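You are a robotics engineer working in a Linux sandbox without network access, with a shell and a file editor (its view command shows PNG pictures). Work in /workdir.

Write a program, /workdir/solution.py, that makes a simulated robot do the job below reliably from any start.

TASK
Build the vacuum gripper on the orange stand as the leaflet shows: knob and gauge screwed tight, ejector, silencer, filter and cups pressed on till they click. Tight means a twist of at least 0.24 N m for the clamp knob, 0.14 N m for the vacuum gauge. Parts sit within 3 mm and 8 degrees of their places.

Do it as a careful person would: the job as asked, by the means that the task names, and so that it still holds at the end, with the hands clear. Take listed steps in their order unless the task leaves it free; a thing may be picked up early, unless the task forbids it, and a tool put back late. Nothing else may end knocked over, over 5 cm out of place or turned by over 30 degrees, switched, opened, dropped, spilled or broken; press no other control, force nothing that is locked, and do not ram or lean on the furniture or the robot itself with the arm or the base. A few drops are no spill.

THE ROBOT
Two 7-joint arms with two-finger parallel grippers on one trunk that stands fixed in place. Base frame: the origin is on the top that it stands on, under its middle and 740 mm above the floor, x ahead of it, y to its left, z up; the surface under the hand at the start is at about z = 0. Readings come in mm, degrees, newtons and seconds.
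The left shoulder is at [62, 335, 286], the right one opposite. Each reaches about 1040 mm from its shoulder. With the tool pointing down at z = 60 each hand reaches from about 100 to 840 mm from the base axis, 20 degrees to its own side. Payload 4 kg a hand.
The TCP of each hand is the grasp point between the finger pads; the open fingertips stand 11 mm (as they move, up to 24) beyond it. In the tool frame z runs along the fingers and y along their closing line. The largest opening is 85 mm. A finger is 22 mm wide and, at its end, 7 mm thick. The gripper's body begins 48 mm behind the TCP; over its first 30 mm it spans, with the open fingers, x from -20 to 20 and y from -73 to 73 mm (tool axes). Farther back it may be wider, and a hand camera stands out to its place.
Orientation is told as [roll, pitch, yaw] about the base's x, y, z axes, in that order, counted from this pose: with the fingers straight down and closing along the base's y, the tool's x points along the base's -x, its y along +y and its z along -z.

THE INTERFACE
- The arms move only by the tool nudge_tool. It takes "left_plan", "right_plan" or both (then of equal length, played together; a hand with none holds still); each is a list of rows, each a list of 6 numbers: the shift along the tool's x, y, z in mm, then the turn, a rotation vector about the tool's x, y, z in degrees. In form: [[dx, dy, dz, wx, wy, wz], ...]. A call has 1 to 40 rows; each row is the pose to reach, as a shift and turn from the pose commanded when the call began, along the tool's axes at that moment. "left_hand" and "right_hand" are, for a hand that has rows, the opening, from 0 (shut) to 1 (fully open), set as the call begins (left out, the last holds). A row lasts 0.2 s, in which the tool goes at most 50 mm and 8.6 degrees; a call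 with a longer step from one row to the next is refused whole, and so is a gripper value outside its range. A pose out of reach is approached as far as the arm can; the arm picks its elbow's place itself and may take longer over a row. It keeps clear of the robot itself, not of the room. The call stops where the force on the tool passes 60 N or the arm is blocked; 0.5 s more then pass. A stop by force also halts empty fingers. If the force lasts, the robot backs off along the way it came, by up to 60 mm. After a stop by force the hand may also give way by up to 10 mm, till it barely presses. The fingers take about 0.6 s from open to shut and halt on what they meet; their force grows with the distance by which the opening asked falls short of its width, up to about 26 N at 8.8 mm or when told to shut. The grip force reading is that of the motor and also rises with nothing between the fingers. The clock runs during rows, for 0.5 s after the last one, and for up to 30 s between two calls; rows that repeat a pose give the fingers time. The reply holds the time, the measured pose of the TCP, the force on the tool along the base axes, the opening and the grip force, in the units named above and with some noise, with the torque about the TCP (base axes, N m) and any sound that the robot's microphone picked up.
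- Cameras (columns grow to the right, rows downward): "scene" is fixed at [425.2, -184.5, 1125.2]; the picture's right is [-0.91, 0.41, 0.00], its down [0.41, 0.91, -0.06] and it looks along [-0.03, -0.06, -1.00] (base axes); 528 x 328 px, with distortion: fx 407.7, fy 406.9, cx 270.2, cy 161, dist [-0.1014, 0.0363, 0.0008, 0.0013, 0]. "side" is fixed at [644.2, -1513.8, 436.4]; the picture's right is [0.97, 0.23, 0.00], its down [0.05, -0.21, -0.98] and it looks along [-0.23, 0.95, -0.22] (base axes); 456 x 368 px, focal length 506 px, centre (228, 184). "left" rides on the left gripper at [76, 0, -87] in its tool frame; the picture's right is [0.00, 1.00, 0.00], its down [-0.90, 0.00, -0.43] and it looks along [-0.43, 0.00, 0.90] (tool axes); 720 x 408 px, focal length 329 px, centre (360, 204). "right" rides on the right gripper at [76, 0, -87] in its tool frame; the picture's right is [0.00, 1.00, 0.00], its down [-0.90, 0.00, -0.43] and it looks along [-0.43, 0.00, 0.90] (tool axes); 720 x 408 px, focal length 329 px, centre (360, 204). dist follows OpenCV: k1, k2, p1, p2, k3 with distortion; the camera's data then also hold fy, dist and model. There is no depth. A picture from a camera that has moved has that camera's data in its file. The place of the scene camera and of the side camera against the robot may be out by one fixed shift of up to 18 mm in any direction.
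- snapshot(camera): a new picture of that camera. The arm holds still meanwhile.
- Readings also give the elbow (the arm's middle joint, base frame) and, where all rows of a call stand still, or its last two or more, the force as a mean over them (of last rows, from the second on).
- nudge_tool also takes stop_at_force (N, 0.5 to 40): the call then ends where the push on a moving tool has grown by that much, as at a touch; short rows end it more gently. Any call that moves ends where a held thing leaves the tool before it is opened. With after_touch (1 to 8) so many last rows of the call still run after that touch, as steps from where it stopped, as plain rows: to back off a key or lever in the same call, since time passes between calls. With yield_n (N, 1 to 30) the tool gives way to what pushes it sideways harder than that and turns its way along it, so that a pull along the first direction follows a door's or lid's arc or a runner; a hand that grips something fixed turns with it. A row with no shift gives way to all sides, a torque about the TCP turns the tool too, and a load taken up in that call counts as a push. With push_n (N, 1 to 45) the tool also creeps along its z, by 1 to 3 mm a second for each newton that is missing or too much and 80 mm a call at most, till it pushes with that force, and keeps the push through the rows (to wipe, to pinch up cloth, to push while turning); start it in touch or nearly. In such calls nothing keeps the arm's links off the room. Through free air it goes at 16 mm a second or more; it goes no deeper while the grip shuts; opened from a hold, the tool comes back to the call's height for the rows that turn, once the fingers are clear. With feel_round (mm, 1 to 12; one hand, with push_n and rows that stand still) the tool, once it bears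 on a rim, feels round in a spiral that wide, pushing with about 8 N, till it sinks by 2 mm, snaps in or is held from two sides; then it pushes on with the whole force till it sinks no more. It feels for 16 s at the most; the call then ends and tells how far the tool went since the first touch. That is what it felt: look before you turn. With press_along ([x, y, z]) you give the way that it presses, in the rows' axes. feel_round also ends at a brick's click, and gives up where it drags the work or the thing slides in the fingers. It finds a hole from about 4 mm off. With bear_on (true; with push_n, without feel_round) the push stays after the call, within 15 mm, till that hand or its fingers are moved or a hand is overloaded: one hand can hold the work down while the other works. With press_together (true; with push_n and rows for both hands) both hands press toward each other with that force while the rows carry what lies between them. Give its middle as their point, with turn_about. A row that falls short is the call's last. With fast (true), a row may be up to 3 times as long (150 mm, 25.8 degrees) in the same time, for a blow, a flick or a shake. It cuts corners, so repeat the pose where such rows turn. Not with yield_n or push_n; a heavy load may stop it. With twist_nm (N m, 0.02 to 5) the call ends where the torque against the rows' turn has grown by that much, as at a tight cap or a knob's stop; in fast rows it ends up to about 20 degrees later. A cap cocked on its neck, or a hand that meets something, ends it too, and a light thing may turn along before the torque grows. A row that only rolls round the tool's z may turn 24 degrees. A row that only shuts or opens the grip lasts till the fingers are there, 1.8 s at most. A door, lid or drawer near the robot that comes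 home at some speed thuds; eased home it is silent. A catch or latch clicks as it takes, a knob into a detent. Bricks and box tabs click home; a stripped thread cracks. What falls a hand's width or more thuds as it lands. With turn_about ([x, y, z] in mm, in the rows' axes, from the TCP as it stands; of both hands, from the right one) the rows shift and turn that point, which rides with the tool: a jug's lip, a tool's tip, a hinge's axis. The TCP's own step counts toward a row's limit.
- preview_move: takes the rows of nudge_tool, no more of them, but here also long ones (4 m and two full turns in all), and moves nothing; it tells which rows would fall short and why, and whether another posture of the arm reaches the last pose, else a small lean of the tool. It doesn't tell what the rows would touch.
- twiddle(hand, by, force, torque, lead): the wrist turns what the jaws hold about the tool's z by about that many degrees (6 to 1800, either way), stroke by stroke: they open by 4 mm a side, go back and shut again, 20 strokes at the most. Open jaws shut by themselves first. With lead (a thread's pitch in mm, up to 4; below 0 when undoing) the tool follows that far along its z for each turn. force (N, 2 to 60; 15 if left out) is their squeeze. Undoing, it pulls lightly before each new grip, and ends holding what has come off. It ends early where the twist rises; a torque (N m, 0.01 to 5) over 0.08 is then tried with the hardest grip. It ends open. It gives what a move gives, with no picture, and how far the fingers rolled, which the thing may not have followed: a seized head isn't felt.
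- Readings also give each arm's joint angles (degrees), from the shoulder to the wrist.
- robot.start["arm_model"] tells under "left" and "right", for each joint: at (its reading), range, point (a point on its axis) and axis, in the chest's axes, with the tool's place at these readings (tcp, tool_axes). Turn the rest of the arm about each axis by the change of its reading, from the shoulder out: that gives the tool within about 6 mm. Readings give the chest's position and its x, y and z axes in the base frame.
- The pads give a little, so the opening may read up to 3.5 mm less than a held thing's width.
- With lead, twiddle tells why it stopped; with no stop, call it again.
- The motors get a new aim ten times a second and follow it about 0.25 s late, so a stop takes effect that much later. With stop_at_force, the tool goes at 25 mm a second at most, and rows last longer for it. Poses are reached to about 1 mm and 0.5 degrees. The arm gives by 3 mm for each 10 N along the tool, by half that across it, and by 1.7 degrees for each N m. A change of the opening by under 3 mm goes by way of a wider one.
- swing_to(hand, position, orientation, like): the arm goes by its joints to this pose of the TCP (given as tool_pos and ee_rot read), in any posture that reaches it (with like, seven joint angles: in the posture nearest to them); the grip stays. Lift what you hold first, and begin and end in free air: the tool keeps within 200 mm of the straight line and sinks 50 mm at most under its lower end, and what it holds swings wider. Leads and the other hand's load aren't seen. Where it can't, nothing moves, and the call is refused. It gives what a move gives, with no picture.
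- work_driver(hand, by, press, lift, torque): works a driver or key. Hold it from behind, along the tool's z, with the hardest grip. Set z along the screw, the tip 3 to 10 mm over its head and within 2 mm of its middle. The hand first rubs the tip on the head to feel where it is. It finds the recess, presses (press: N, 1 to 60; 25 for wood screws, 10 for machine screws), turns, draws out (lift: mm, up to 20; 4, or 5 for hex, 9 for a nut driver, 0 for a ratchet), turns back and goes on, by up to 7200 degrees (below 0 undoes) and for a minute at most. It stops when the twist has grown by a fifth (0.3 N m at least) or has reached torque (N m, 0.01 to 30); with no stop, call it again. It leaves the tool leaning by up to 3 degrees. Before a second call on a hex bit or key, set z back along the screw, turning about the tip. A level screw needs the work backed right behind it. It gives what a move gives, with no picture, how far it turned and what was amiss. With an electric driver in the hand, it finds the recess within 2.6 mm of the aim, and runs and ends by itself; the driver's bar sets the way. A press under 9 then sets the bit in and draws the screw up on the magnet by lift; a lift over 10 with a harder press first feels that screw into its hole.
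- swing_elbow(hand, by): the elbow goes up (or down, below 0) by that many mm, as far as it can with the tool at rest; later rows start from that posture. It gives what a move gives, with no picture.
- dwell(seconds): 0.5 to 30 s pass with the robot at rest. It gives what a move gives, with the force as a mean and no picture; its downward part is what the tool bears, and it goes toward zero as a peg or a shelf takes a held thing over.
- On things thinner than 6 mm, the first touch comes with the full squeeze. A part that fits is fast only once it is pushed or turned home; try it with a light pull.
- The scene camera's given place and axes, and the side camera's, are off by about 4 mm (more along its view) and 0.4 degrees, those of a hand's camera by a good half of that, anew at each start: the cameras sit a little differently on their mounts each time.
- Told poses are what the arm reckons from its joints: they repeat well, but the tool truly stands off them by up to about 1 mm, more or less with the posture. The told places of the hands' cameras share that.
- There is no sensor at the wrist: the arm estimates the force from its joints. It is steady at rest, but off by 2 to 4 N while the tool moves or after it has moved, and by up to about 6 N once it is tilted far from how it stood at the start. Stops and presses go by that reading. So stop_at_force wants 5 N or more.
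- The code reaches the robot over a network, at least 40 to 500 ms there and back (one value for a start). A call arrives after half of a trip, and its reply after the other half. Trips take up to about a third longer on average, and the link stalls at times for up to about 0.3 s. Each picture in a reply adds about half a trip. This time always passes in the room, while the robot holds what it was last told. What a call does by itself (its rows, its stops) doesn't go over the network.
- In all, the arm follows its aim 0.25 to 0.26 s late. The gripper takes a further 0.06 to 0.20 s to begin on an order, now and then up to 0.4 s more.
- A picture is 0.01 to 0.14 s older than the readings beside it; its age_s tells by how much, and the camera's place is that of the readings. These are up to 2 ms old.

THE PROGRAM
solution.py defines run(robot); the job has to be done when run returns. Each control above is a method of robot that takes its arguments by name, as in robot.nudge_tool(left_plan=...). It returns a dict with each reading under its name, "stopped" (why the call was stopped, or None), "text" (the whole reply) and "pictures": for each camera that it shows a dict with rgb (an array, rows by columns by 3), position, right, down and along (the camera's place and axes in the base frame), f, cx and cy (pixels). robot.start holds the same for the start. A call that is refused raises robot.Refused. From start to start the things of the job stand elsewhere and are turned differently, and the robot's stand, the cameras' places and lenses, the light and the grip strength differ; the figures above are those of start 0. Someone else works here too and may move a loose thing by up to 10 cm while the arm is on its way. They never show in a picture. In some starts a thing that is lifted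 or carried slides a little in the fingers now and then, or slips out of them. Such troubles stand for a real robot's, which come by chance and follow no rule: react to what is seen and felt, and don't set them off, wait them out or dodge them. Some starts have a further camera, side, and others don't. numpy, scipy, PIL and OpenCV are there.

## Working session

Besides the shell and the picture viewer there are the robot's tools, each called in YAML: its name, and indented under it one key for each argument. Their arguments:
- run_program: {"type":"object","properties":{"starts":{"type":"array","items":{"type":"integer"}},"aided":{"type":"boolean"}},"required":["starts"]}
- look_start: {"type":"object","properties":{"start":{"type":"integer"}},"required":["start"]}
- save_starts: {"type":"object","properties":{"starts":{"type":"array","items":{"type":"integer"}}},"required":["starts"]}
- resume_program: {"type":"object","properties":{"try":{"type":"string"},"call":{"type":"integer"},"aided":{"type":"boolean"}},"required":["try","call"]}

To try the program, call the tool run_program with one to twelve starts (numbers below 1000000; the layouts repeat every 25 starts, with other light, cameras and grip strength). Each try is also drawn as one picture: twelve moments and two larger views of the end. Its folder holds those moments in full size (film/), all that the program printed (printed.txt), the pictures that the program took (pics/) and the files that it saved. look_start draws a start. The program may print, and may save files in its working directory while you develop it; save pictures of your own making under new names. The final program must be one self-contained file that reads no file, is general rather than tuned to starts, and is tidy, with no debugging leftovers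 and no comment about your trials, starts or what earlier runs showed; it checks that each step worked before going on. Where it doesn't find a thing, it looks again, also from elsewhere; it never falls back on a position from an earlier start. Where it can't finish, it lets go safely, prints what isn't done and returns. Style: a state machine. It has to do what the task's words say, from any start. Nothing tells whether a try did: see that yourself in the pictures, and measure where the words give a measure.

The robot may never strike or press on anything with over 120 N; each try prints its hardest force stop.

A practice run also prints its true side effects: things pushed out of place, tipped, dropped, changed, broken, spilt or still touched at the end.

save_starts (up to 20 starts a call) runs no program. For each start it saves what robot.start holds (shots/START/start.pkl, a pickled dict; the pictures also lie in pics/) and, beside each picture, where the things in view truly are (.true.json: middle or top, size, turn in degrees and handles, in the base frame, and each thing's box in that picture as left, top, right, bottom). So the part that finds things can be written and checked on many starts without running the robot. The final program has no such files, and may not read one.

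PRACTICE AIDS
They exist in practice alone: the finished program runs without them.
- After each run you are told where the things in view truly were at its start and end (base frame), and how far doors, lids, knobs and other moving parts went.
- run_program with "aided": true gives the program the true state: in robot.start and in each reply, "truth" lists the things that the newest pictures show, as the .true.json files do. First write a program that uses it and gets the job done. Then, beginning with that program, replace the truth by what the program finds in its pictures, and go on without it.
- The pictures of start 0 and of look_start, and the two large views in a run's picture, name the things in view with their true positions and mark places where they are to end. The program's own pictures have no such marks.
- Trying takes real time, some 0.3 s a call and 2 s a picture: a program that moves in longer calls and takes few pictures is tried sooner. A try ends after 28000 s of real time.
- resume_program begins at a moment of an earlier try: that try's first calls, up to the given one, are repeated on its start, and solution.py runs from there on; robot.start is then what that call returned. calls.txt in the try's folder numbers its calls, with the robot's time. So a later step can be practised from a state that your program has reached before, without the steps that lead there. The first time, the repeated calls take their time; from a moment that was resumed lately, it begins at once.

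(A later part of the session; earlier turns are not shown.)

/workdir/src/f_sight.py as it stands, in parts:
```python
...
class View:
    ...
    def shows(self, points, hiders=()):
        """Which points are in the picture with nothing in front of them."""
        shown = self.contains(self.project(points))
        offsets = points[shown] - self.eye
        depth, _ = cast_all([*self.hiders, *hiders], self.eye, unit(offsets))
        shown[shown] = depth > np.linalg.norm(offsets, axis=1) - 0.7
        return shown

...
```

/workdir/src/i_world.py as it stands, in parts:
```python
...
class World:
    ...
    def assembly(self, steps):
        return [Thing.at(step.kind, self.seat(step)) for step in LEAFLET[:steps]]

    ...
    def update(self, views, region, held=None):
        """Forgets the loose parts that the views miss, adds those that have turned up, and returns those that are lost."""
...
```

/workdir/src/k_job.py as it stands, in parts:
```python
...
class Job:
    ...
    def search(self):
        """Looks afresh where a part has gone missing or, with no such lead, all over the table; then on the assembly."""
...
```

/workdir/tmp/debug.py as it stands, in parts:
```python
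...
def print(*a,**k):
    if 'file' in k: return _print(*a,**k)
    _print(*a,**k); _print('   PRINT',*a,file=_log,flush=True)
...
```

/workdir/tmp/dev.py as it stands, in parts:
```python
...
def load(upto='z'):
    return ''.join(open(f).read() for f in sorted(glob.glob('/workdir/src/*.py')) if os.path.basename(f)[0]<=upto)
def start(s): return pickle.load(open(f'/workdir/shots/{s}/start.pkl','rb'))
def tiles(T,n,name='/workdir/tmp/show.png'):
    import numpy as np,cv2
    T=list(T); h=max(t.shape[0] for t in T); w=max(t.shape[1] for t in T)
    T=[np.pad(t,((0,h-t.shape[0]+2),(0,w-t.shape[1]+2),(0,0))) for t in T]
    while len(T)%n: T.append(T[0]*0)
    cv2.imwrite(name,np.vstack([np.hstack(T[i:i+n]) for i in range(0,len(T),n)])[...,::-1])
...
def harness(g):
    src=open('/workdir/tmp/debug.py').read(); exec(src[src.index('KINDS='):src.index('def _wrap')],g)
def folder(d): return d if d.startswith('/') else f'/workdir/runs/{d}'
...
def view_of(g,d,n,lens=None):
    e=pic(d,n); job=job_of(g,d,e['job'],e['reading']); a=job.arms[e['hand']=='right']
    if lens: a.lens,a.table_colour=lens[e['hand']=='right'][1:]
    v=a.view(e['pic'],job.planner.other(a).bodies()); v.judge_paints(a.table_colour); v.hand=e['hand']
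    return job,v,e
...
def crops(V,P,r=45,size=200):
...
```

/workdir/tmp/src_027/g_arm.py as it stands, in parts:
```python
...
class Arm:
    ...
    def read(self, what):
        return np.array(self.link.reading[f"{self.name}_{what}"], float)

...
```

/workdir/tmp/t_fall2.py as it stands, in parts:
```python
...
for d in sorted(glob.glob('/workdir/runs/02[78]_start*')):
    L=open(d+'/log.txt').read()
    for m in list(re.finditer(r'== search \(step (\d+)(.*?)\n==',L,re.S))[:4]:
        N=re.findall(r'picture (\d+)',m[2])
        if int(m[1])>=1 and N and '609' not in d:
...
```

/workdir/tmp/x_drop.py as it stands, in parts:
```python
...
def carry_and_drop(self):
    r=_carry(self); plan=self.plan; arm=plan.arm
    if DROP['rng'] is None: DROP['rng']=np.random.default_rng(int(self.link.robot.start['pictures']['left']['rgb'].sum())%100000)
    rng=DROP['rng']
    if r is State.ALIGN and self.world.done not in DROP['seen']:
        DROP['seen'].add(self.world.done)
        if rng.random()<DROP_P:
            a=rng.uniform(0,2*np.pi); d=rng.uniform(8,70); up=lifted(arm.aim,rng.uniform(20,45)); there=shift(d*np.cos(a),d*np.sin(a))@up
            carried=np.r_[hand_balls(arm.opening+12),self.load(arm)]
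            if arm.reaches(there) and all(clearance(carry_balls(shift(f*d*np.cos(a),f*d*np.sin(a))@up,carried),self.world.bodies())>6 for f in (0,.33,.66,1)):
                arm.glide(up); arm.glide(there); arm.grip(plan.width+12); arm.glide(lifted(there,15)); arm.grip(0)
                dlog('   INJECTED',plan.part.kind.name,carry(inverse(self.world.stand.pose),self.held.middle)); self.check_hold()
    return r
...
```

```bash
cd /workdir/tmp && cat > t_end.py <<'E'
# t_end.py run start...: after the last injected drop: what was found, and crops round the true place of the part
from dev import *
import numpy as np,re
g={}; exec(load(),g); harness(g); globals().update({k:v for k,v in g.items() if not k.startswith('__')})
T=[]
for s in sys.argv[2:]:
    d=f'{sys.argv[1]}_start{s}'; L=open(folder(d)+'/log.txt').read(); i=L.rindex('INJECTED'); L=L[i:]
    name=re.match(r'INJECTED (.*?) \[',L)[1]; short=name.split()[-1]
    m=re.search(r'== search.*?\n==',L,re.S); N=[int(n) for n in re.findall(r'picture (\d+)',m[0])]
    finds=[re.findall(short+r'\[[^]]*\]\S*',l) for l in L.split('\n') if l.startswith('    stand[')]
    print(d,L.split('\n')[0],N,[[re.sub(' +',' ',x) for x in f] for f in finds][:4],re.findall('TROUBLE (.*)',L)[1:])
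    R=[view_of(g,d,n) for n in N]; job=R[-1][0]
    truths=[t for r in R for t in (r[2]['truth'] or []) if t['name']==name]
    known=[p.middle for p in job.world.loose+job.world.assembly(job.world.done) if p.kind.name==name]
    P=[t['middle'] for t in truths if all(np.linalg.norm(np.array(t['middle'])-k)>8 for k in known)]
    P=P[-1] if P else job.world.stand.middle; print('   true',P)
    V=sorted([r[1] for r in R if r[1].shows(np.array([P],float))[0]],key=lambda v:np.linalg.norm(v.eye-P))
    C=crops(V[:4],P,r=130 if short=='frame' else 50,size=250); T+=C+[np.zeros((250,250,3),np.uint8)]*(4-len(C))
tiles(T,4)
E
OMP_NUM_THREADS=1 python3 t_end.py 029 700 701 713 716 723
```

```text
029_start700 INJECTED gripper frame [-19.2  -0.5 156.8] [32, 33, 34, 35] [[], [], [], []] []Traceback (most recent call last):
  File "/workdir/tmp/t_end.py", line 15, in <module>
    P=[t['middle'] for t in truths if all(np.linalg.norm(np.array(t['middle'])-k)>8 for k in known)]
       ~^^^^^^^^^^
KeyError: 'middle'
```

View /workdir/tmp/show.png

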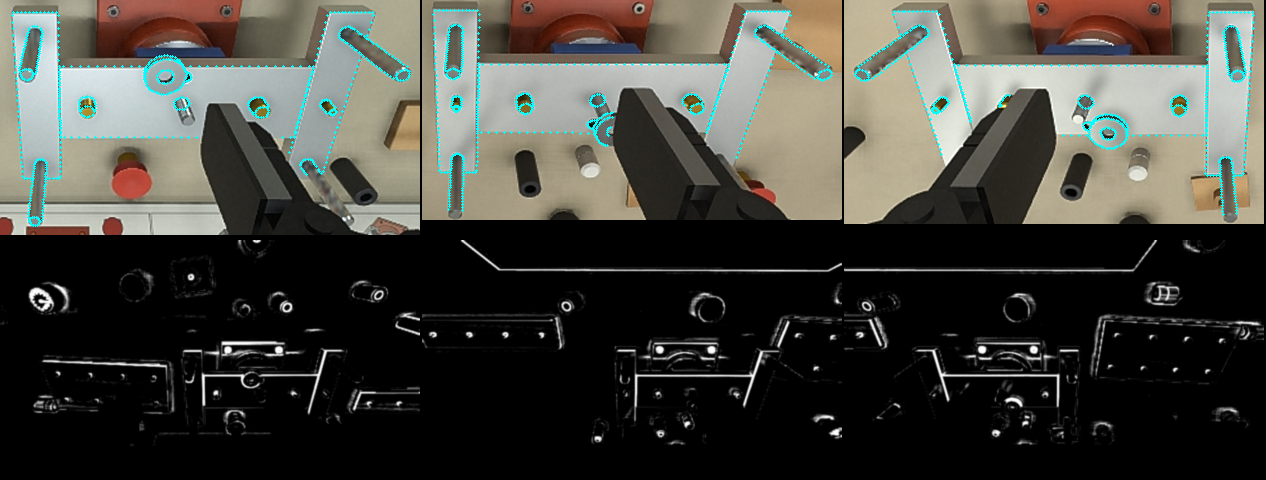

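```bash
cd /workdir && ls src tmp | head -100 && wc -l src/*.py && cat tmp/t_end.py && cat tmp/truth.py
```

```text
src:
a_head.py
b_shapes.py
c_kit.py
d_hand.py
e_chain.py
f_sight.py
g_arm.py
h_find.py
i_world.py
j_plan.py
k_job.py

tmp:
ba.py
collect1.py
conf.pkl
core0.py
debug.py
dev.py
e1.py
e2.py
e3.py
e4.py
ed.py
ev_survey.py
exp1.py
exp2.py
exp3.py
exp_lib.py
l0.txt
l1.txt
leaf0.png
leaf1.png
leaf2.png
lg.sh
lib0.py
lint.py
log.txt
m1.py
m2.py
m3.py
m4.py
m5.py
m6.py
m7.py
m8.py
m9.py
mk.sh
mont.py
mont2.py
ortho.py
pics.py
rep.py
scene_0.png
scene_12.png
scene_18.png
scene_24.png
scene_6.png
show.png
show.py
show1.png
sol_021.py
src_021
src_027
src_before_fix2
src_before_rewrite
t_607.py
t_608.py
t_609.py
t_cal.py
t_cal2.py
t_cal3.py
t_cal4.py
t_chain.py
t_close.py
t_conf.py
t_dbg.py
t_end.py
t_fall.py
t_fall2.py
t_find.py
t_holds.py
t_leaf.py
t_leaf2.py
t_lost.py
t_meas.py
t_miss.py
t_next.py
t_paint.py
t_pl.py
t_pl2.py
t_plan.py
t_prof.py
t_ref.py
t_route.py
t_self.py
t_survey.py
t_swing.py
t_truth.py
    93 src/a_head.py
   194 src/b_shapes.py
   124 src/c_kit.py
    57 src/d_hand.py
    51 src/e_chain.py
   220 src/f_sight.py
   197 src/g_arm.py
   256 src/h_find.py
   176 src/i_world.py
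   309 src/j_plan.py
   494 src/k_job.py
  2171 total
# t_end.py run start...: after the last injected drop: what was found, and crops round the true place of the part
from dev import *
import numpy as np,re
g={}; exec(load(),g); harness(g); globals().update({k:v for k,v in g.items() if not k.startswith('__')})
T=[]
for s in sys.argv[2:]:
    d=f'{sys.argv[1]}_start{s}'; L=open(folder(d)+'/log.txt').read(); i=L.rindex('INJECTED'); L=L[i:]
    name=re.match(r'INJECTED (.*?) \[',L)[1]; short=name.split()[-1]
    m=re.search(r'== search.*?\n==',L,re.S); N=[int(n) for n in re.findall(r'picture (\d+)',m[0])]
    finds=[re.findall(short+r'\[[^]]*\]\S*',l) for l in L.split('\n') if l.startswith('    stand[')]
    print(d,L.split('\n')[0],N,[[re.sub(' +',' ',x) for x in f] for f in finds][:4],re.findall('TROUBLE (.*)',L)[1:])
    R=[view_of(g,d,n) for n in N]; job=R[-1][0]
    truths=[t for r in R for t in (r[2]['truth'] or []) if t['name']==name]
    known=[p.middle for p in job.world.loose+job.world.assembly(job.world.done) if p.kind.name==name]
    P=[t['middle'] for t in truths if all(np.linalg.norm(np.array(t['middle'])-k)>8 for k in known)]
    P=P[-1] if P else job.world.stand.middle; print('   true',P)
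    V=sorted([r[1] for r in R if r[1].shows(np.array([P],float))[0]],key=lambda v:np.linalg.norm(v.eye-P))
    C=crops(V[:4],P,r=130 if short=='frame' else 50,size=250); T+=C+[np.zeros((250,250,3),np.uint8)]*(4-len(C))
tiles(T,4)
import json,glob
def truth(s):
    out=[]
    for c in ('scene','left','right','side'):
        try: T=json.load(open(f'/workdir/shots/{s}/pics/000_{c}.true.json'))['things']
        except FileNotFoundError: continue
        for t in T:
            if not any(o['name']==t['name'] and o['centre']==t['centre'] for o in out): out.append(t)
    return out
if __name__=='__main__':
    for s in range(25):
        T=truth(s)
        print(s,len(T),[ (t['name'],t['centre'],t['tilt'],t['foot_top_z']) for t in T if t['tilt']!=0 or t['foot_top_z'][0]!=0 and t['name']!='washer'])
    keys=set()
    for s in range(25):
        for t in truth(s): keys|=set(t); keys.add(t['name'])
    print(keys)
```

```bash
cd /workdir && cat src/a_head.py src/b_shapes.py src/c_kit.py
```

```text
"""Builds the vacuum gripper on the orange stand, in the order of the leaflet.

Lengths are in mm, angles in degrees, forces in N. Poses are 4 x 4 matrices.
"""
import heapq
import itertools
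import math
import re
from collections import Counter, namedtuple
from dataclasses import dataclass, replace
from enum import Enum, auto
from functools import cache, cached_property

import cv2
import numpy as np
from scipy.spatial.transform import Rotation

# ---------------------------------------------------------------- geometry

UP = np.array([0.0, 0.0, 1.0])


def frame(rotation=None, origin=(0, 0, 0)):
    pose = np.eye(4)
    if rotation is not None:
        pose[:3, :3] = rotation
    pose[:3, 3] = origin
    return pose


def shift(x=0.0, y=0.0, z=0.0):
    return frame(None, (x, y, z))


def turn(x=0.0, y=0.0, z=0.0):
    """The turn by a rotation vector."""
    return frame(cv2.Rodrigues(np.radians(np.array([x, y, z], float)))[0])


def along(origin, direction):
    """A pose at the origin whose z has been tipped into the direction by the shortest way."""
    axis = np.cross(UP, direction)
    axis = unit(axis) if np.linalg.norm(axis) > 1e-6 else np.array([1.0, 0.0, 0.0])
    return shift(*origin) @ turn(*axis * angle_between(UP, direction))


def lifted(pose, height):
    return shift(z=height) @ pose


def inverse(pose):
    return frame(pose[:3, :3].T, -pose[:3, :3].T @ pose[:3, 3])


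def carry(pose, points):
    return np.asarray(points, float) @ pose[:3, :3].T + pose[:3, 3]


def unit(vectors):
    return vectors / np.maximum(np.linalg.norm(vectors, axis=-1, keepdims=True), 1e-9)


def wrap(angle):
    return (angle + 180.0) % 360.0 - 180.0


def heading(vector):
    return math.degrees(math.atan2(vector[1], vector[0]))


def angle_between(a, b):
    return math.degrees(math.acos(np.clip(unit(a) @ unit(b), -1, 1)))


def difference(start, end):
    """Shift and rotation vector that lead from one pose to another, in the first one's axes."""
    step = inverse(start) @ end
    return np.r_[step[:3, 3], Rotation.from_matrix(step[:3, :3]).as_rotvec(degrees=True)]


def apart(a, b):
    """Distance between two points, seen from above."""
    return math.hypot(a[0] - b[0], a[1] - b[1])


def tilt_of(pose):
    return angle_between(pose[:3, 2], UP)


def grid(*axes):
    return np.stack(np.meshgrid(*axes, indexing="ij"), -1).reshape(-1, len(axes))


# ---------------------------------------------------------------- shapes

TABLE, WOOD, ORANGE, RED, BLUE, GREEN, BRASS, BLACK, WHITE, SHINY = range(10)

# A round solid has the radius a at z0 and b at z1; a box has the half sizes a and b.
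# edges names those that show in a picture: b(ottom), t(op), s(ides).
Solid = namedtuple("Solid", "round x y z0 z1 a b paint edges")


def drum(z0, z1, radius, paint, top=None, x=0.0, y=0.0, edges="bts"):
    return Solid(True, x, y, z0, z1, radius, radius if top is None else top, paint, edges)


def box(z0, z1, half_x, half_y, paint, x=0.0, y=0.0, edges="bts"):
    return Solid(False, x, y, z0, z1, half_x, half_y, paint, edges)


def hole(z, radius, x=0.0, y=0.0):
    return drum(z - 0.05, z + 0.05, radius, BLACK, x=x, y=y, edges="t")


def pin(z0, z1, radius, paint, x=0.0, y=0.0):
    return [drum(z0, z1 - 1, radius, paint, x=x, y=y, edges="bs"),
            drum(z1 - 1, z1, radius, paint, radius - 1, x, y, "t")]


def line(start, end, count=None):
    """Points along a line, each followed by the line's direction."""
    start, end = np.array(start, float), np.array(end, float)
    count = count or int(np.clip(np.linalg.norm(end - start) / 2, 3, 30))
    part = (np.arange(count)[:, None] + 0.5) / count
    return np.c_[start + part * (end - start), np.tile(unit(end - start), (count, 1))]


def slab(origin, rays, low, high):
    first, second = (low - origin) / rays, (high - origin) / rays
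    return np.minimum(first, second), np.maximum(first, second)


class Shape:
    """A rigid thing, made of boxes and round solids that stand along its z."""

    def __init__(self, solids, lines=()):
        self.solids = solids
        self.lines = list(lines)
        self.height = max(s.z1 for s in solids)
        spans = np.array([(max(s.a, s.b),) * 2 if s.round else (s.a, s.b) for s in solids])
        places = np.array([(s.x, s.y) for s in solids])
        low = np.r_[(places - spans).min(0), min(s.z0 for s in solids)]
        high = np.r_[(places + spans).max(0), self.height]
        self.middle, self.half = (low + high) / 2, (high - low) / 2
        self.reach = float(np.linalg.norm(self.half))

    @cached_property
    def fixed_edges(self):
        found = list(self.lines)
        for s in self.solids:
            corners = [(s.x + i * s.a, s.y + j * s.b) for i, j in ((1, 1), (-1, 1), (-1, -1), (1, -1))]
            for name, z, radius in (("b", s.z0, s.a), ("t", s.z1, s.b)):
                if name in s.edges and s.round:
                    angles = np.linspace(0, 2 * np.pi, int(np.clip(4 * radius, 16, 80)), endpoint=False)
                    cos, sin = np.cos(angles), np.sin(angles)
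                    found.append(np.c_[s.x + radius * cos, s.y + radius * sin, z + 0 * cos, -sin, cos, 0 * cos])
                elif name in s.edges:
                    found += [line((*corners[i - 1], z), (*corners[i], z)) for i in range(4)]
            if "s" in s.edges and not s.round:
                found += [line((*corner, s.z0), (*corner, s.z1)) for corner in corners]
        return found

    def depth_along(self, direction):
        """How far the shape reaches from its origin in that direction."""
        x, y, z = direction
        return max(s.x * x + s.y * y + height * z + (radius * math.hypot(x, y) if s.round else s.a * abs(x) + s.b * abs(y))
                   for s in self.solids for height, radius in ((s.z0, s.a), (s.z1, s.b)))

    @cached_property
    def balls(self):
        """Balls (x, y, z, radius) that about fill the shape."""
        def spaced(low, high, radius):
            count = max(1, math.ceil((high - low) / radius) - 1)
            return np.linspace(low + radius, high - radius, count)

        found = []
        for s in self.solids:
            half_x, half_y = (max(s.a, s.b),) * 2 if s.round else (s.a, s.b)
            radius = min(half_x, half_y, (s.z1 - s.z0) / 2)
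            if radius > 1:
                places = grid(spaced(-half_x, half_x, radius), spaced(-half_y, half_y, radius),
                              spaced(s.z0, s.z1, radius))
                if s.round:
                    out = np.linalg.norm(places[:, :2], axis=1, keepdims=True)
                    places[:, :2] *= np.minimum(1, (half_x - radius) / np.maximum(out, 1e-6))
                found.append(np.c_[places + (s.x, s.y, 0), np.full(len(places), radius)])
        return np.vstack(found)

    def edges(self, eye):
        """Edge points and their directions, with the round solids' outlines as the eye sees them."""
        found = list(self.fixed_edges)
        for s in self.solids:
            offset = complex(eye[0] - s.x, eye[1] - s.y)
            radius = s.a + (s.b - s.a) * (eye[2] - s.z0) / (s.z1 - s.z0)
            if s.round and "s" in s.edges and abs(radius) < abs(offset):
                for side in (1, -1):
                    angle = np.angle(offset) + side * math.acos(radius / abs(offset))
                    cos, sin = math.cos(angle), math.sin(angle)
                    found.append(line((s.x + s.a * cos, s.y + s.a * sin, s.z0),
                                      (s.x + s.b * cos, s.y + s.b * sin, s.z1)))
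        return np.vstack(found)

    def cast(self, eye, rays):
        """How far each ray gets before it meets the shape, and the paint that it meets."""
        depth, paint = np.full(len(rays), np.inf), np.full(len(rays), TABLE)
        dx, dy, dz = np.where(np.abs(rays) < 1e-9, 1e-9, rays).T
        for s in self.solids:
            x, y = eye[0] - s.x, eye[1] - s.y
            near, far = slab(eye[2], dz, s.z0, s.z1)
            if s.round:
                slope = (s.b - s.a) / (s.z1 - s.z0)
                radius, growth = s.a + slope * (eye[2] - s.z0), slope * dz
                a = dx * dx + dy * dy - growth * growth + 1e-12
                b = x * dx + y * dy - radius * growth
                c = x * x + y * y - radius * radius
                square = b * b - a * c
                flank = (-b - np.sqrt(np.abs(square))) / a
                on_cap = (a * near + 2 * b) * near + c < 0
                near = np.where(on_cap, near, np.where((square > 0) & (flank > near), flank, np.inf))
            else:
                for origin, along, half in ((x, dx, s.a), (y, dy, s.b)):
                    low, high = slab(origin, along, -half, half)
                    near, far = np.maximum(near, low), np.minimum(far, high)
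            hit = (near < far) & (near > 0) & (near < depth)
            depth[hit], paint[hit] = near[hit], s.paint
        return depth, paint

    def distance(self, points):
        """Distance of each point from the shape, below zero inside it."""
        best = np.full(len(points), np.inf)
        for s in self.solids:
            x, y = points[:, 0] - s.x, points[:, 1] - s.y
            over = np.maximum(s.z0 - points[:, 2], points[:, 2] - s.z1)
            if s.round:
                gaps = np.array([np.hypot(x, y) - np.interp(points[:, 2], (s.z0, s.z1), (s.a, s.b)), over])
            else:
                gaps = np.array([np.abs(x) - s.a, np.abs(y) - s.b, over])
            best = np.minimum(best, np.linalg.norm(np.maximum(gaps, 0), axis=0) + np.minimum(gaps.max(0), 0))
        return best


@dataclass(eq=False)
class Body:
    """A shape at a pose."""
    shape: Shape
    pose: np.ndarray

    @property
    def middle(self):
        return carry(self.pose, self.shape.middle)

    def cast(self, eye, rays):
        return self.shape.cast(carry(inverse(self.pose), eye), rays @ self.pose[:3, :3])

    def distance(self, points):
        return self.shape.distance(carry(inverse(self.pose), points))

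    def balls(self):
        return carry_balls(self.pose, self.shape.balls)


def carry_balls(pose, balls):
    return np.c_[carry(pose, balls[:, :3]), balls[:, 3]]


def clearance(balls, bodies, enough=30.0):
    """The narrowest gap between the balls and the bodies, as far as it is less than enough."""
    for body in bodies:
        near = balls[np.linalg.norm(balls[:, :3] - body.middle, axis=1) - balls[:, 3] < body.shape.reach + enough]
        if len(near):
            enough = min(enough, float((body.distance(near[:, :3]) - near[:, 3]).min()))
    return enough


def cast_all(bodies, eye, rays):
    """How far each ray gets before it meets one of the bodies, and the paint that it meets."""
    depth, paint = np.full(len(rays), np.inf), np.full(len(rays), TABLE)
    for body in bodies:
        offset = body.middle - eye
        near = np.flatnonzero(offset @ offset - np.maximum(rays @ offset, 0) ** 2 < body.shape.reach ** 2)
        if len(near):
            far, colour = body.cast(eye, rays[near])
            first = far < depth[near]
            depth[near[first]], paint[near[first]] = far[first], colour[first]
    return depth, paint


# ---------------------------------------------------------------- the kit

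Grip = namedtuple("Grip", "width low high")   # a stretch of a part that the fingers can shut on


@dataclass(frozen=True, eq=False)
class Kind:
    """A sort of thing on the table: how it looks and how it is taken. Heights count from its bottom."""
    name: str
    shape: Shape
    marks: tuple           # paints that give it away, each with a height and a radius
    sides: int = 0         # how many turns leave its outline as it is; 0 if it is round
    keys: int = 0          # how many of its last solids tell those sides apart
    grips: tuple = ()      # the widest first; furniture has none
    tip: float = 0.0       # height of the fingertips in a straight grasp
    tilts: tuple = (0,)    # how it may come to rest

    @property
    def width(self):
        return self.grips[0].width


STEMS = [(i * 88.0, j * 48.0) for i in (1, -1) for j in (1, -1)]
GAUGE_AT, EJECTOR_AT, FILTER_AT, PIN_AT = 58.0, -46.0, -88.0, -19.0
LEANING, LYING, INVERTED = 20, 90, 180


def tray_shape(half_width, rows):
    pegs = [drum(9, 17, 2.4, WOOD, x=x, y=y, edges="") for x in (-78, -26, 26, 78) for y in rows]
    return Shape([box(0, 9, 99.5, half_width, WOOD, edges="t"), *pegs])


STAND = Kind("stand", Shape(
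    [box(0, 8, 49.8, 49.8, ORANGE), drum(8, 28, 34, ORANGE, edges="b"), drum(28, 40, 31.4, SHINY),
     *pin(40, 81, 4, SHINY), *pin(40, 61, 3, SHINY, y=PIN_AT)]), ((ORANGE, 8, 50),), sides=4, keys=2)
WIDE_TRAY = Kind("wide tray", tray_shape(47.5, (-26, 26)), ((WOOD, 9, 55),), sides=2)
NARROW_TRAY = Kind("narrow tray", tray_shape(21.5, (0,)), ((WOOD, 9, 25),), sides=2)
REST = Kind("washer rest", Shape(
    [box(0, 4, 24.8, 19.8, WOOD, edges="t"), drum(4, 13, 7, WOOD, edges="")]), ((WOOD, 4, 24),), sides=2)

PLATE = Kind("adapter plate", Shape(
    [box(0, 12, 27, 27, BLUE), hole(12, 4.6), hole(12, 3.6, y=PIN_AT)]),
    ((BLUE, 12, 27),), sides=4, keys=1, grips=(Grip(54, 0, 12),), tip=2)
FRAME = Kind("gripper frame", Shape(
    [box(0, 12, 74.8, 26, WHITE, edges="t"), box(0, 12, 12.8, 60.6, WHITE, x=87.6, edges="t"),
     box(0, 12, 12.8, 60.6, WHITE, x=-87.6, edges="t"), *(s for x, y in STEMS for s in pin(12, 58, 4, SHINY, x, y)),
     hole(12, 4.6), hole(12, 3.6, y=PIN_AT), *pin(12, 20.7, 4.9, BRASS, x=GAUGE_AT),
     *pin(12, 21, 4.9, BRASS, x=EJECTOR_AT), *pin(12, 21, 2.9, BRASS, x=FILTER_AT)]),
    ((WHITE, 12, 30),), sides=2, keys=7, grips=(Grip(52, 0, 12),), tip=1.5)
WASHER = Kind("washer", Shape(
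    [drum(0, 4, 11.9, WHITE), hole(4, 4.6), hole(0, 4.6)]),
    ((WHITE, 17, 12), (WHITE, 4, 12)), grips=(Grip(24, 0, 4),), tip=0.6)
KNOB = Kind("clamp knob", Shape(
    [drum(0, 5, 12, BLACK), drum(5, 16, 15.8, BLACK), hole(16, 4.6), hole(0, 4.6)]),
    ((BLACK, 12, 16),), grips=(Grip(32, 5, 16),), tip=5, tilts=(0, LYING, INVERTED))
GAUGE = Kind("vacuum gauge", Shape(
    [drum(0, 10.7, 9.6, BRASS), drum(10.7, 25.7, 16.4, SHINY), drum(25.7, 27, 16.4, WHITE, 15, edges="t"),
     hole(0, 5.3)]),
    ((WHITE, 27, 15), (BRASS, 22, 9)), grips=(Grip(33, 11, 25.5),), tip=11, tilts=(0, 58, LYING, INVERTED))
EJECTOR = Kind("ejector", Shape(
    [drum(0, 25, 10.9, BRASS), *pin(25, 34, 3.2, BRASS), hole(0, 5.3)]),
    ((BRASS, 18, 12),), grips=(Grip(22, 0, 25),), tip=6, tilts=(0, LEANING, LYING))
SILENCER = Kind("silencer", Shape(
    [drum(0, 22, 8, WHITE), drum(22, 24, 8, WHITE, 6, edges="t"), hole(0, 3.6)]),
    ((WHITE, 21, 8),), grips=(Grip(16, 0, 22),), tip=5, tilts=(0, LYING, INVERTED))
FILTER = Kind("air filter", Shape(
    [drum(0, 10.3, 10.4, BLACK), drum(10.3, 28.7, 10.4, GREEN, edges="ts"),
     drum(28.7, 32, 10.4, GREEN, 7.5, edges="t")]),
    ((GREEN, 20, 11),), grips=(Grip(21, 0, 28.5),), tip=10, tilts=(0, LEANING, LYING, INVERTED))
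SLEEVE = Kind("stem sleeve", Shape(
    [drum(0, 36, 8.9, BLACK), hole(36, 4.6), hole(0, 4.6)]),
    ((BLACK, 18, 11),), grips=(Grip(18, 0, 36),), tip=16, tilts=(0, LEANING, LYING))
CUP = Kind("suction cup", Shape(
    [drum(0, 11, 8.9, BRASS, edges="bs"), drum(11, 15.8, 9, RED, 13.9, edges="t"),
     drum(15.8, 19.5, 13.9, RED, 9, edges=""), drum(19.5, 27, 9, RED, 16.1, edges="t"), hole(0, 4.4)]),
    ((RED, 22, 15),), grips=(Grip(32, 22, 27), Grip(18, 0, 11)), tip=8, tilts=(0, LEANING, 75, INVERTED))


class Joint(Enum):
    LAID = auto()
    SCREWED = auto()
    PRESSED = auto()


@dataclass(frozen=True, eq=False)
class Step:
    """One step of the leaflet. Its place is told in the axes of the stand or of the frame."""
    kind: Kind
    base: Kind
    place: tuple        # of the part's bottom, once it is home
    top: float          # height of the pin that it goes over
    joint: Joint = Joint.LAID
    twist: float = 0.0  # N m to tighten it with

    @property
    def entry(self):
        """How high over its seat the part meets its pin."""
        return self.top - self.place[2]


LEAFLET = [
    Step(PLATE, STAND, (0, 0, 40), 81),
    Step(FRAME, STAND, (0, 0, 52), 81),
    Step(WASHER, STAND, (0, 0, 64), 81),
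    Step(KNOB, STAND, (0, 0, 68), 81, Joint.SCREWED, 0.33),
    Step(GAUGE, FRAME, (GAUGE_AT, 0, 12), 21, Joint.SCREWED, 0.2),
    Step(EJECTOR, FRAME, (EJECTOR_AT, 0, 12), 21, Joint.PRESSED),
    Step(SILENCER, FRAME, (EJECTOR_AT, 0, 38), 46, Joint.PRESSED),
    Step(FILTER, FRAME, (FILTER_AT, 0, 12), 21, Joint.PRESSED),
    *(Step(SLEEVE, FRAME, (x, y, 12), 58) for x, y in STEMS),
    *(Step(CUP, FRAME, (x, y, 48), 58, Joint.PRESSED) for x, y in STEMS)]


@dataclass(eq=False)
class Thing(Body):
    """A body that is known for what it is."""
    kind: Kind = None
    quality: float = 1.0

    @classmethod
    def at(cls, kind, pose, quality=1.0):
        return cls(kind.shape, pose, kind, quality)
```

```bash
cd /workdir && cat src/d_hand.py src/e_chain.py src/f_sight.py
```

```text
# ---------------------------------------------------------------- the hand, in tool axes

FULL_OPENING = 85.0
LENS = shift(75.7, 0, -87.6) @ turn(y=-25.48) @ turn(z=90)
DOWNWARD = turn(y=180)


def tip_length(opening):
    """How far the fingertips stand beyond the TCP; the fingers swing on links."""
    return math.sqrt(56.21 ** 2 - (opening / 2 - 5.87) ** 2) - 31.93


def pad_shape(opening):
    """The two pads, with those of their edges that show in the hand's picture."""
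    tip, gap = tip_length(opening), opening / 2
    solids, lines = [], []
    for side in (1, -1):
        solids.append(box(tip - 35, tip - 2, 9, 2, SHINY, y=side * (gap + 3.5), edges=""))
        for start, end, count in (((5, 0.33, 0), (-6, 0.33, 0), 12),
                                  ((-11.1, 0.33, -6), (-11.1, 0.33, -35), 20),
                                  ((10.3, 1.5, -2.3), (10.3, 6, -2.3), 12),
                                  ((11.1, 6.9, -6), (11.1, 6.9, -35), 16),
                                  ((11.1, 1.76, -6), (11.1, 1.76, -35), 16),
                                  ((11.1, 3, -37.5), (11.1, 6.3, -37.5), 10)):
            lines.append(line(*[(x, side * (gap + y), tip + z) for x, y, z in (start, end)], count))
    return Shape(solids, lines)


def finger_shape(opening):
    """What the fingers and their links hide from the hand's camera."""
    tip, gap = tip_length(opening), opening / 2
    solids = [box(-90, tip - 55, 24, 72, SHINY)]
    for side in (1, -1):
        solids += [box(tip - 38, tip + 0.5, 11.7, 3.8, SHINY, y=side * (gap + 3.5)),
                   box(tip - 42, tip - 9, 9, 4, SHINY, y=side * (gap + 10)),
                   box(tip - 62, tip - 36, 16, 16, SHINY, y=side * (gap + 17))]
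    return Shape(solids)


@cache
def hand_balls(opening):
    """Balls (x, y, z, radius) that fill the hand: fingers, links, body, camera and wrist."""
    tip, gap = tip_length(opening), opening / 2
    balls = [(0, 0, z, 46) for z in (-125, -165, -205, -245)]
    balls += [(82, 0, -100, 27), (52, 0, -112, 22), (-50, 0, -110, 26), (58, 0, -172, 30)]
    for side in (1, -1):
        balls += [(x, side * (gap + 3.7), tip - z, 3.7) for x in (-7.3, 0, 7.3) for z in (3.7, 10, 17, 24, 31)]
        balls += [(x, side * (gap + 7.5), tip - z, 6) for x in (-4, 4) for z in (15, 24, 33)]
        balls += [(x, side * (gap + 10), tip - 47, 10) for x in (-10, 10)]
        balls += [(0, side * (gap + 19), tip - 50, 14), (0, side * (0.6 * gap + 31), tip / 2 - 62, 16),
                  (0, side * (0.2 * gap + 48), -80, 16), (0, side * 20, -70, 22), (0, side * 22, -95, 30)]
    return np.array(balls, float)


WHOLE_HAND = Shape([drum(-310, -95, 52, SHINY), box(-100, 25, 26, 75, SHINY), box(-200, -70, 55, 32, SHINY, x=58)])


# ---------------------------------------------------------------- kinematics


class Chain:
    """The joints of one arm. Its postures keep the elbow above the line from shoulder to wrist."""

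    def __init__(self, model, chest):
        self.limits = np.array(model["range"], float)
        self.points = carry(chest, model["point"])
        self.axes = unit(np.array(model["axis"], float) @ chest[:3, :3].T)
        self.tool = chest @ frame(np.array(model["tool_axes"], float).T, model["tcp"])
        self.points, self.axes, self.tool = self.forward(-np.array(model["at"], float))
        self.signs = np.sign(self.axes.sum(1))
        self.shoulder = np.r_[self.points[0, :2], self.points[1, 2]]
        self.sideways = self.points[5, 1] - self.shoulder[1]
        self.upper, self.fore, self.hand = np.diff([*self.points[[1, 3, 5], 2], self.tool[2, 3]])

    def forward(self, joints):
        """The joints' places and axes, and the pose of the tool."""
        moved, points, axes = np.eye(4), [], []
        for point, axis, angle in zip(self.points, self.axes, joints):
            points.append(carry(moved, point))
            axes.append(moved[:3, :3] @ axis)
            rotation = turn(*axis * angle)[:3, :3]
            moved = moved @ frame(rotation, point - rotation @ point)
        return np.array(points), np.array(axes), moved @ self.tool

    def solve(self, pose):
        """Joint angles for a pose of the tool, or None where it is out of reach."""
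        x, y, height = carry(pose, (0, 0, -self.hand)) - self.shoulder
        out = math.sqrt(max(x * x + y * y - self.sideways ** 2, 0))
        cosine = (out ** 2 + height ** 2 - self.upper ** 2 - self.fore ** 2) / (2 * self.upper * self.fore)
        if abs(cosine) >= 1:
            return None
        bend = math.acos(cosine)
        bearing = math.degrees(math.atan2(y, x) - math.atan2(self.sideways, out))
        lift = math.atan2(out, height) - math.atan2(self.fore * math.sin(bend), self.upper + self.fore * cosine)
        lift, bend = math.degrees(lift), math.degrees(bend)
        rest = (turn(z=bearing) @ turn(y=lift + bend))[:3, :3].T @ pose[:3, :3] @ self.tool[:3, :3].T
        twist = (heading(rest[:, 2]) + 90) % 180 - 90
        rest = turn(z=-twist)[:3, :3] @ rest
        nod, roll = heading((rest[2, 2], rest[0, 2])), heading((rest[1, 1], rest[1, 0]))
        return self.signs * wrap(np.array([bearing, lift, 0, bend, twist, nod, roll]))

    def slack(self, joints):
        """How far the tightest joint is from its limit."""
        if joints is None:
            return -math.inf
        return float(np.minimum(joints - self.limits[:, 0], self.limits[:, 1] - joints).min())


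# ---------------------------------------------------------------- pictures

RING = 4.0  # how far round a thing the picture has to show something else


def ramp(values, low, high):
    """Runs from -1 at low to 1 at high."""
    return np.clip((values - low) * (2 / (high - low)) - 1, -1, 1)


def tones(colours):
    """Lightness, and red and blue against green, from the logarithms of colours."""
    return colours.mean(-1), colours[..., 0] - colours[..., 1], colours[..., 2] - colours[..., 1]


class View:
    """A picture of a hand camera. Its hiders are the robot's own parts that stood in front of it."""

    def __init__(self, picture, pose, hiders=()):
        self.rgb = picture["rgb"]
        self.size = np.array(self.rgb.shape[1::-1])
        self.focal, self.centre = picture["f"], np.array([picture["cx"], picture["cy"]], float)
        self.pose, self.hiders = pose, list(hiders)
        self.tool = self.paints = self.cover = self.ground = None

    @cached_property
    def image(self):
        return cv2.GaussianBlur(self.rgb.astype(np.float32), (0, 0), 0.6)

    @property
    def eye(self):
        return self.pose[:3, 3]

    def project(self, points):
        local = (points - self.eye) @ self.pose[:3, :3]
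        return self.centre + self.focal * local[..., :2] / np.maximum(local[..., 2:], 1.0)

    def rays(self, pixels):
        flat = (np.asarray(pixels, float) - self.centre) / self.focal
        return unit(np.concatenate([flat, np.ones_like(flat[..., :1])], -1) @ self.pose[:3, :3].T)

    def contains(self, pixels, border=3):
        return ((pixels > border) & (pixels < self.size - 1 - border)).all(-1)

    def shows(self, points, hiders=()):
        """Which points are in the picture with nothing in front of them."""
        shown = self.contains(self.project(points))
        offsets = points[shown] - self.eye
        depth, _ = cast_all([*self.hiders, *hiders], self.eye, unit(offsets))
        shown[shown] = depth > np.linalg.norm(offsets, axis=1) - 0.7
        return shown

    def table_colour(self):
        """The logarithm of the colour that prevails on the table right in front of the robot."""
        points = grid(np.arange(100, 400, 6), np.arange(-400, 400, 6), [0.0])
        columns, rows = self.project(points[self.shows(points)]).astype(int).T
        colours = np.log(self.image[rows, columns] + 6)
        return np.median(colours - colours[:, 1:2], axis=0) + np.median(colours[:, 1])

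    def judge_paints(self, table_colour):
        """Rates each pixel from -1 to 1 for each paint, by its colour against the table around it."""
        colours = np.log(self.image + 6) - table_colour.astype(np.float32)
        coarse = cv2.resize(colours, tuple(self.size // 6), interpolation=cv2.INTER_AREA)
        local = np.zeros_like(coarse)
        for width in (40, 10):
            light, red, blue = tones(coarse - local)
            plain = ((np.hypot(red, blue) < 0.07) & (np.abs(light) < 0.2 + width / 80)).astype(np.float32)
            total = cv2.GaussianBlur(coarse * plain[..., None], (0, 0), width) + 0.02 * local
            local = total / (cv2.GaussianBlur(plain, (0, 0), width)[..., None] + 0.02)
        light, red, blue = tones(colours - cv2.resize(local, tuple(self.size)))
        rules = {
            TABLE: (ramp(np.hypot(red, blue) + 0.1 * np.minimum(light, 0), 0.11, 0.05), ramp(light, -0.9, -0.6)),
            WOOD: (ramp(red, 0.05, 0.13), ramp(red, 0.45, 0.33), ramp(blue + red, -0.25, -0.12), ramp(blue, 0, -0.06)),
            ORANGE: (ramp(red, 0.28, 0.42), ramp(blue + red, -0.1, 0.1), 0.4 + 0.6 * ramp(blue + red, 0.72, 0.58)),
            RED: (ramp(red, 0.3, 0.5), ramp(blue + red, 0.1, 0.3), 0.5 + 0.5 * ramp(blue + red, 0.45, 0.62)),
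            BLUE: (ramp(blue, 0.27, 0.42), ramp(light, -1.1, -0.8)),
            GREEN: (ramp(red, -0.15, -0.3), ramp(blue, 0.15, 0)),
            BRASS: (ramp(blue + red, -0.12, -0.28), ramp(red, -0.2, -0.05)),
            BLACK: (ramp(light - 2 * np.clip(blue, 0, 0.15), -0.6, -0.9), ramp(red, 0.35, 0.2), ramp(blue, -0.4, -0.2)),
            WHITE: (ramp(blue - red + 0.2 * np.maximum(light, 0), 0.06, 0.14), ramp(light, -0.75, -0.45),
                    ramp(np.abs(blue), 0.33, 0.25), ramp(np.abs(red), 0.25, 0.17)),
            SHINY: (0 * light,)}
        self.paints = np.stack([np.min(rules[paint], axis=0) for paint in sorted(rules)]).astype(np.float32)

    def window(self, body, margin=0.0):
        """The corners of a box of pixels round the body."""
        corners = body.shape.middle + (body.shape.half + margin) * grid(*[(-1, 1)] * 3)
        pixels = self.project(carry(body.pose, corners))
        return pixels.min(0), pixels.max(0)

    def expect(self, bodies):
        """Notes for every other pixel how far off these bodies or the hiders are, and their paint."""
        self.cover = np.full(self.size[::-1] // 2, np.inf, np.float32)
        self.ground = np.full(self.size[::-1] // 2, TABLE, np.uint8)
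        for body in [*self.hiders, *bodies]:
            self.expect_also(body)

    def expect_also(self, body):
        low, high = (np.clip(corner / 2 + edge, 0, self.size // 2).astype(int)
                     for corner, edge in zip(self.window(body), (0, 1)))
        columns, rows = grid(np.arange(low[0], high[0]), np.arange(low[1], high[1])).T
        depth, paint = body.cast(self.eye, self.rays(2 * np.c_[columns, rows] + 0.5))
        first = depth < self.cover[rows, columns]
        self.cover[rows[first], columns[first]], self.ground[rows[first], columns[first]] = depth[first], paint[first]

    def gains(self, pixels, paint, depth):
        """How much better than the expected paints the pixels fit this one, and the most that they could."""
        columns, rows = np.moveaxis(np.clip(pixels + 0.5, 0, self.size - 1).astype(int), -1, 0)
        ground = self.ground[rows // 2, columns // 2]
        counts = self.contains(pixels, 1) & (self.cover[rows // 2, columns // 2] > depth) & (ground != paint)
        gain = (self.paints[paint, rows, columns] - self.paints[ground, rows, columns]) / 2
        return gain * counts, np.where((ground == SHINY) | (paint == SHINY), 0.5, 1.0) * counts

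    def rate(self, body, offsets, samples):
        """Per offset of the body, for its own pixels and for those round it: gain, weight in sight, whole weight."""
        sums = np.zeros((len(offsets), 2, 3))
        low, high = self.window(body, RING)
        distance = np.linalg.norm(body.middle - self.eye)
        if (high < 0).any() or (low > self.size).any() or (high - low).max() > 3 * self.size[0]:
            return sums
        step = max(1.0, math.sqrt(np.prod(high - low)) / samples)
        axes = [np.arange(a, b, step) for a, b in zip(low.round(), high)]
        pixels = grid(*axes)
        rays = self.rays(pixels)
        depth, paint = body.cast(self.eye, rays)
        weight = np.where(paint == SHINY, 0.4, 1.0)
        white = paint == WHITE
        if white.any():
            facing_up = body.distance(self.eye + rays[white] * depth[white, None] + 0.5 * UP) / 0.5
            weight[white] = np.clip(2 * facing_up - 0.4, 0.1, 1)
        width = 2 * max(1, round(RING * self.focal / distance / step)) + 1
        spread = cv2.dilate(paint.astype(np.uint8).reshape(len(axes[0]), -1), np.ones((width, width), np.uint8)).ravel()
        moves = self.project(body.middle + offsets)[:, None] - self.project(body.middle)
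        own, ring = paint > 0, (paint == 0) & (spread > 0)
        gain, most = self.gains(pixels[own] + moves, paint[own], depth[own] - 1)
        sums[:, 0] = np.c_[gain @ weight[own], most @ weight[own], np.full(len(offsets), weight[own].sum())]
        gain, most = self.gains(pixels[ring] + moves, spread[ring], distance - body.shape.half.min())
        sums[:, 1] = np.c_[-gain.sum(1), most.sum(1), np.full(len(offsets), ring.sum())]
        return sums * step ** 2

    def strange_edges(self):
        """From 0 to 1 for each pixel: how near it is to an edge that lies where none is expected."""
        slope = cv2.morphologyEx(self.image, cv2.MORPH_GRADIENT, np.ones((3, 3))).max(-1)
        steps = cv2.morphologyEx(np.minimum(self.cover, 1e4) + 50 * self.ground.astype(np.float32), cv2.MORPH_GRADIENT,
                                 np.ones((3, 3)))
        plain = cv2.resize(((steps < 8) & (self.ground != SHINY)).astype(np.float32), tuple(self.size))
        return cv2.GaussianBlur(plain * np.clip((slope - 8) / 20, 0, 1), (0, 0), 1)

    def nearest_edges(self, pixels, normals, reach):
        """How far along each normal the picture has an edge, and how much that edge counts."""
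        steps = np.arange(-reach - 1, reach + 1.01, 0.5)
        profile = 0
        for aside in (-1, 0, 1):
            places = pixels + aside * normals[:, ::-1] * (1, -1)
            places = (places[:, None] + normals[:, None] * steps[:, None]).astype(np.float32)
            profile += cv2.remap(self.image, places, None, cv2.INTER_CUBIC, borderMode=cv2.BORDER_REPLICATE) / 3
        slope = np.linalg.norm(profile[:, 2:] - profile[:, :-2], axis=2)
        before, peak, after, steps = slope[:, :-2], slope[:, 1:-1], slope[:, 2:], steps[2:-2]
        merit = ((peak >= after) & (peak > before)) * np.sqrt(peak) * np.exp(-0.5 * (steps / reach) ** 2)
        best = np.arange(len(pixels)), merit.argmax(1)
        bend = np.minimum(before[best] - 2 * peak[best] + after[best], -1e-6)
        offsets = steps[best[1]] + np.clip(0.25 * (before[best] - after[best]) / bend, -0.5, 0.5)
        return offsets, np.clip((peak[best] - 3) / 15, 0, 1) * (merit[best] > 0)


def edge_equations(view, bodies, hiders, anchor, reach):
    """Per visible edge point: its pixels per step of the anchor, its offset and its weight."""
    edges = []
    for body in bodies:
        found = body.shape.edges(carry(inverse(body.pose), view.eye))
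        edges.append(np.c_[carry(body.pose, found[:, :3]), found[:, 3:] @ body.pose[:3, :3].T])
    edges = np.vstack(edges)
    points, directions = np.hsplit(edges[view.shows(edges[:, :3], [*bodies, *hiders])], 2)
    if not len(points):
        return np.zeros((0, 8))
    pixels = view.project(points)
    normals = unit(view.project(points + 0.1 * directions) - pixels)[:, ::-1] * (1, -1)
    axes = anchor[:3, :3].T
    moves = [*axes, *(np.radians(np.cross(axis, points - anchor[:3, 3])) for axis in axes)]
    rates = [((view.project(points + 0.01 * move) - pixels) * normals).sum(1) * 100 for move in moves]
    return np.column_stack([*rates, *view.nearest_edges(pixels, normals, reach)])


def fit_edges(views, bodies, spread, reaches, hiders=(), anchor=None):
    """Moves the bodies as one till their edges lie on those in the views.

    The spread tells how far they may be expected to shift and turn, in the anchor's axes.
    Returns the move, as a pose to put in front of theirs, and the share of the edges that were found.
    """
    anchor = bodies[0].pose if anchor is None else anchor
    stiffness = np.diag(1 / np.maximum(spread, 1e-3) ** 2)
    total, move, share = np.zeros(6), np.eye(4), 0.0
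    for reach in reaches:
        moved = [Body(body.shape, move @ body.pose) for body in bodies]
        rows = np.vstack([edge_equations(view, moved, hiders, move @ anchor, reach) for view in views])
        if len(rows) < 8:
            return move, 0.0
        rates, offsets, weights = rows[:, :6], rows[:, 6], rows[:, 7]
        step = np.zeros(6)
        for _ in range(8):
            trust = weights / (1 + (4 * (rates @ step - offsets) / reach) ** 2)
            step = np.linalg.solve(rates.T @ (trust[:, None] * rates) + stiffness,
                                   rates.T @ (trust * offsets) - stiffness @ total)
        total += step
        move = anchor @ shift(*total[:3]) @ turn(*total[3:]) @ inverse(anchor)
        share = float(np.mean(np.sqrt(weights) * (np.abs(rates @ step - offsets) < 0.8)))
    return move, share


def calibrate_lens(pictures):
    """The camera's true pose in the tool's axes, from where the open fingers show in its pictures."""
    views, pads, fits = [View(picture, LENS) for picture in pictures], pad_shape(FULL_OPENING), []
    for offset in grid((0, -4, 4), (0, -4, 4), (0, -6, 6)):
        guess = LENS @ shift(*offset) @ inverse(LENS)
        move, share = fit_edges(views, [Body(pads, guess)], (2.5, 2.5, 5, 0.2, 0.2, 0.2), (12, 8, 6, 4, 3, 2, 2, 1.5),
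                                anchor=guess @ LENS)
        fits.append((share - 0.03 * bool(fits), inverse(move @ guess) @ LENS))
    return max(fits, key=lambda fit: fit[0])[1]
```

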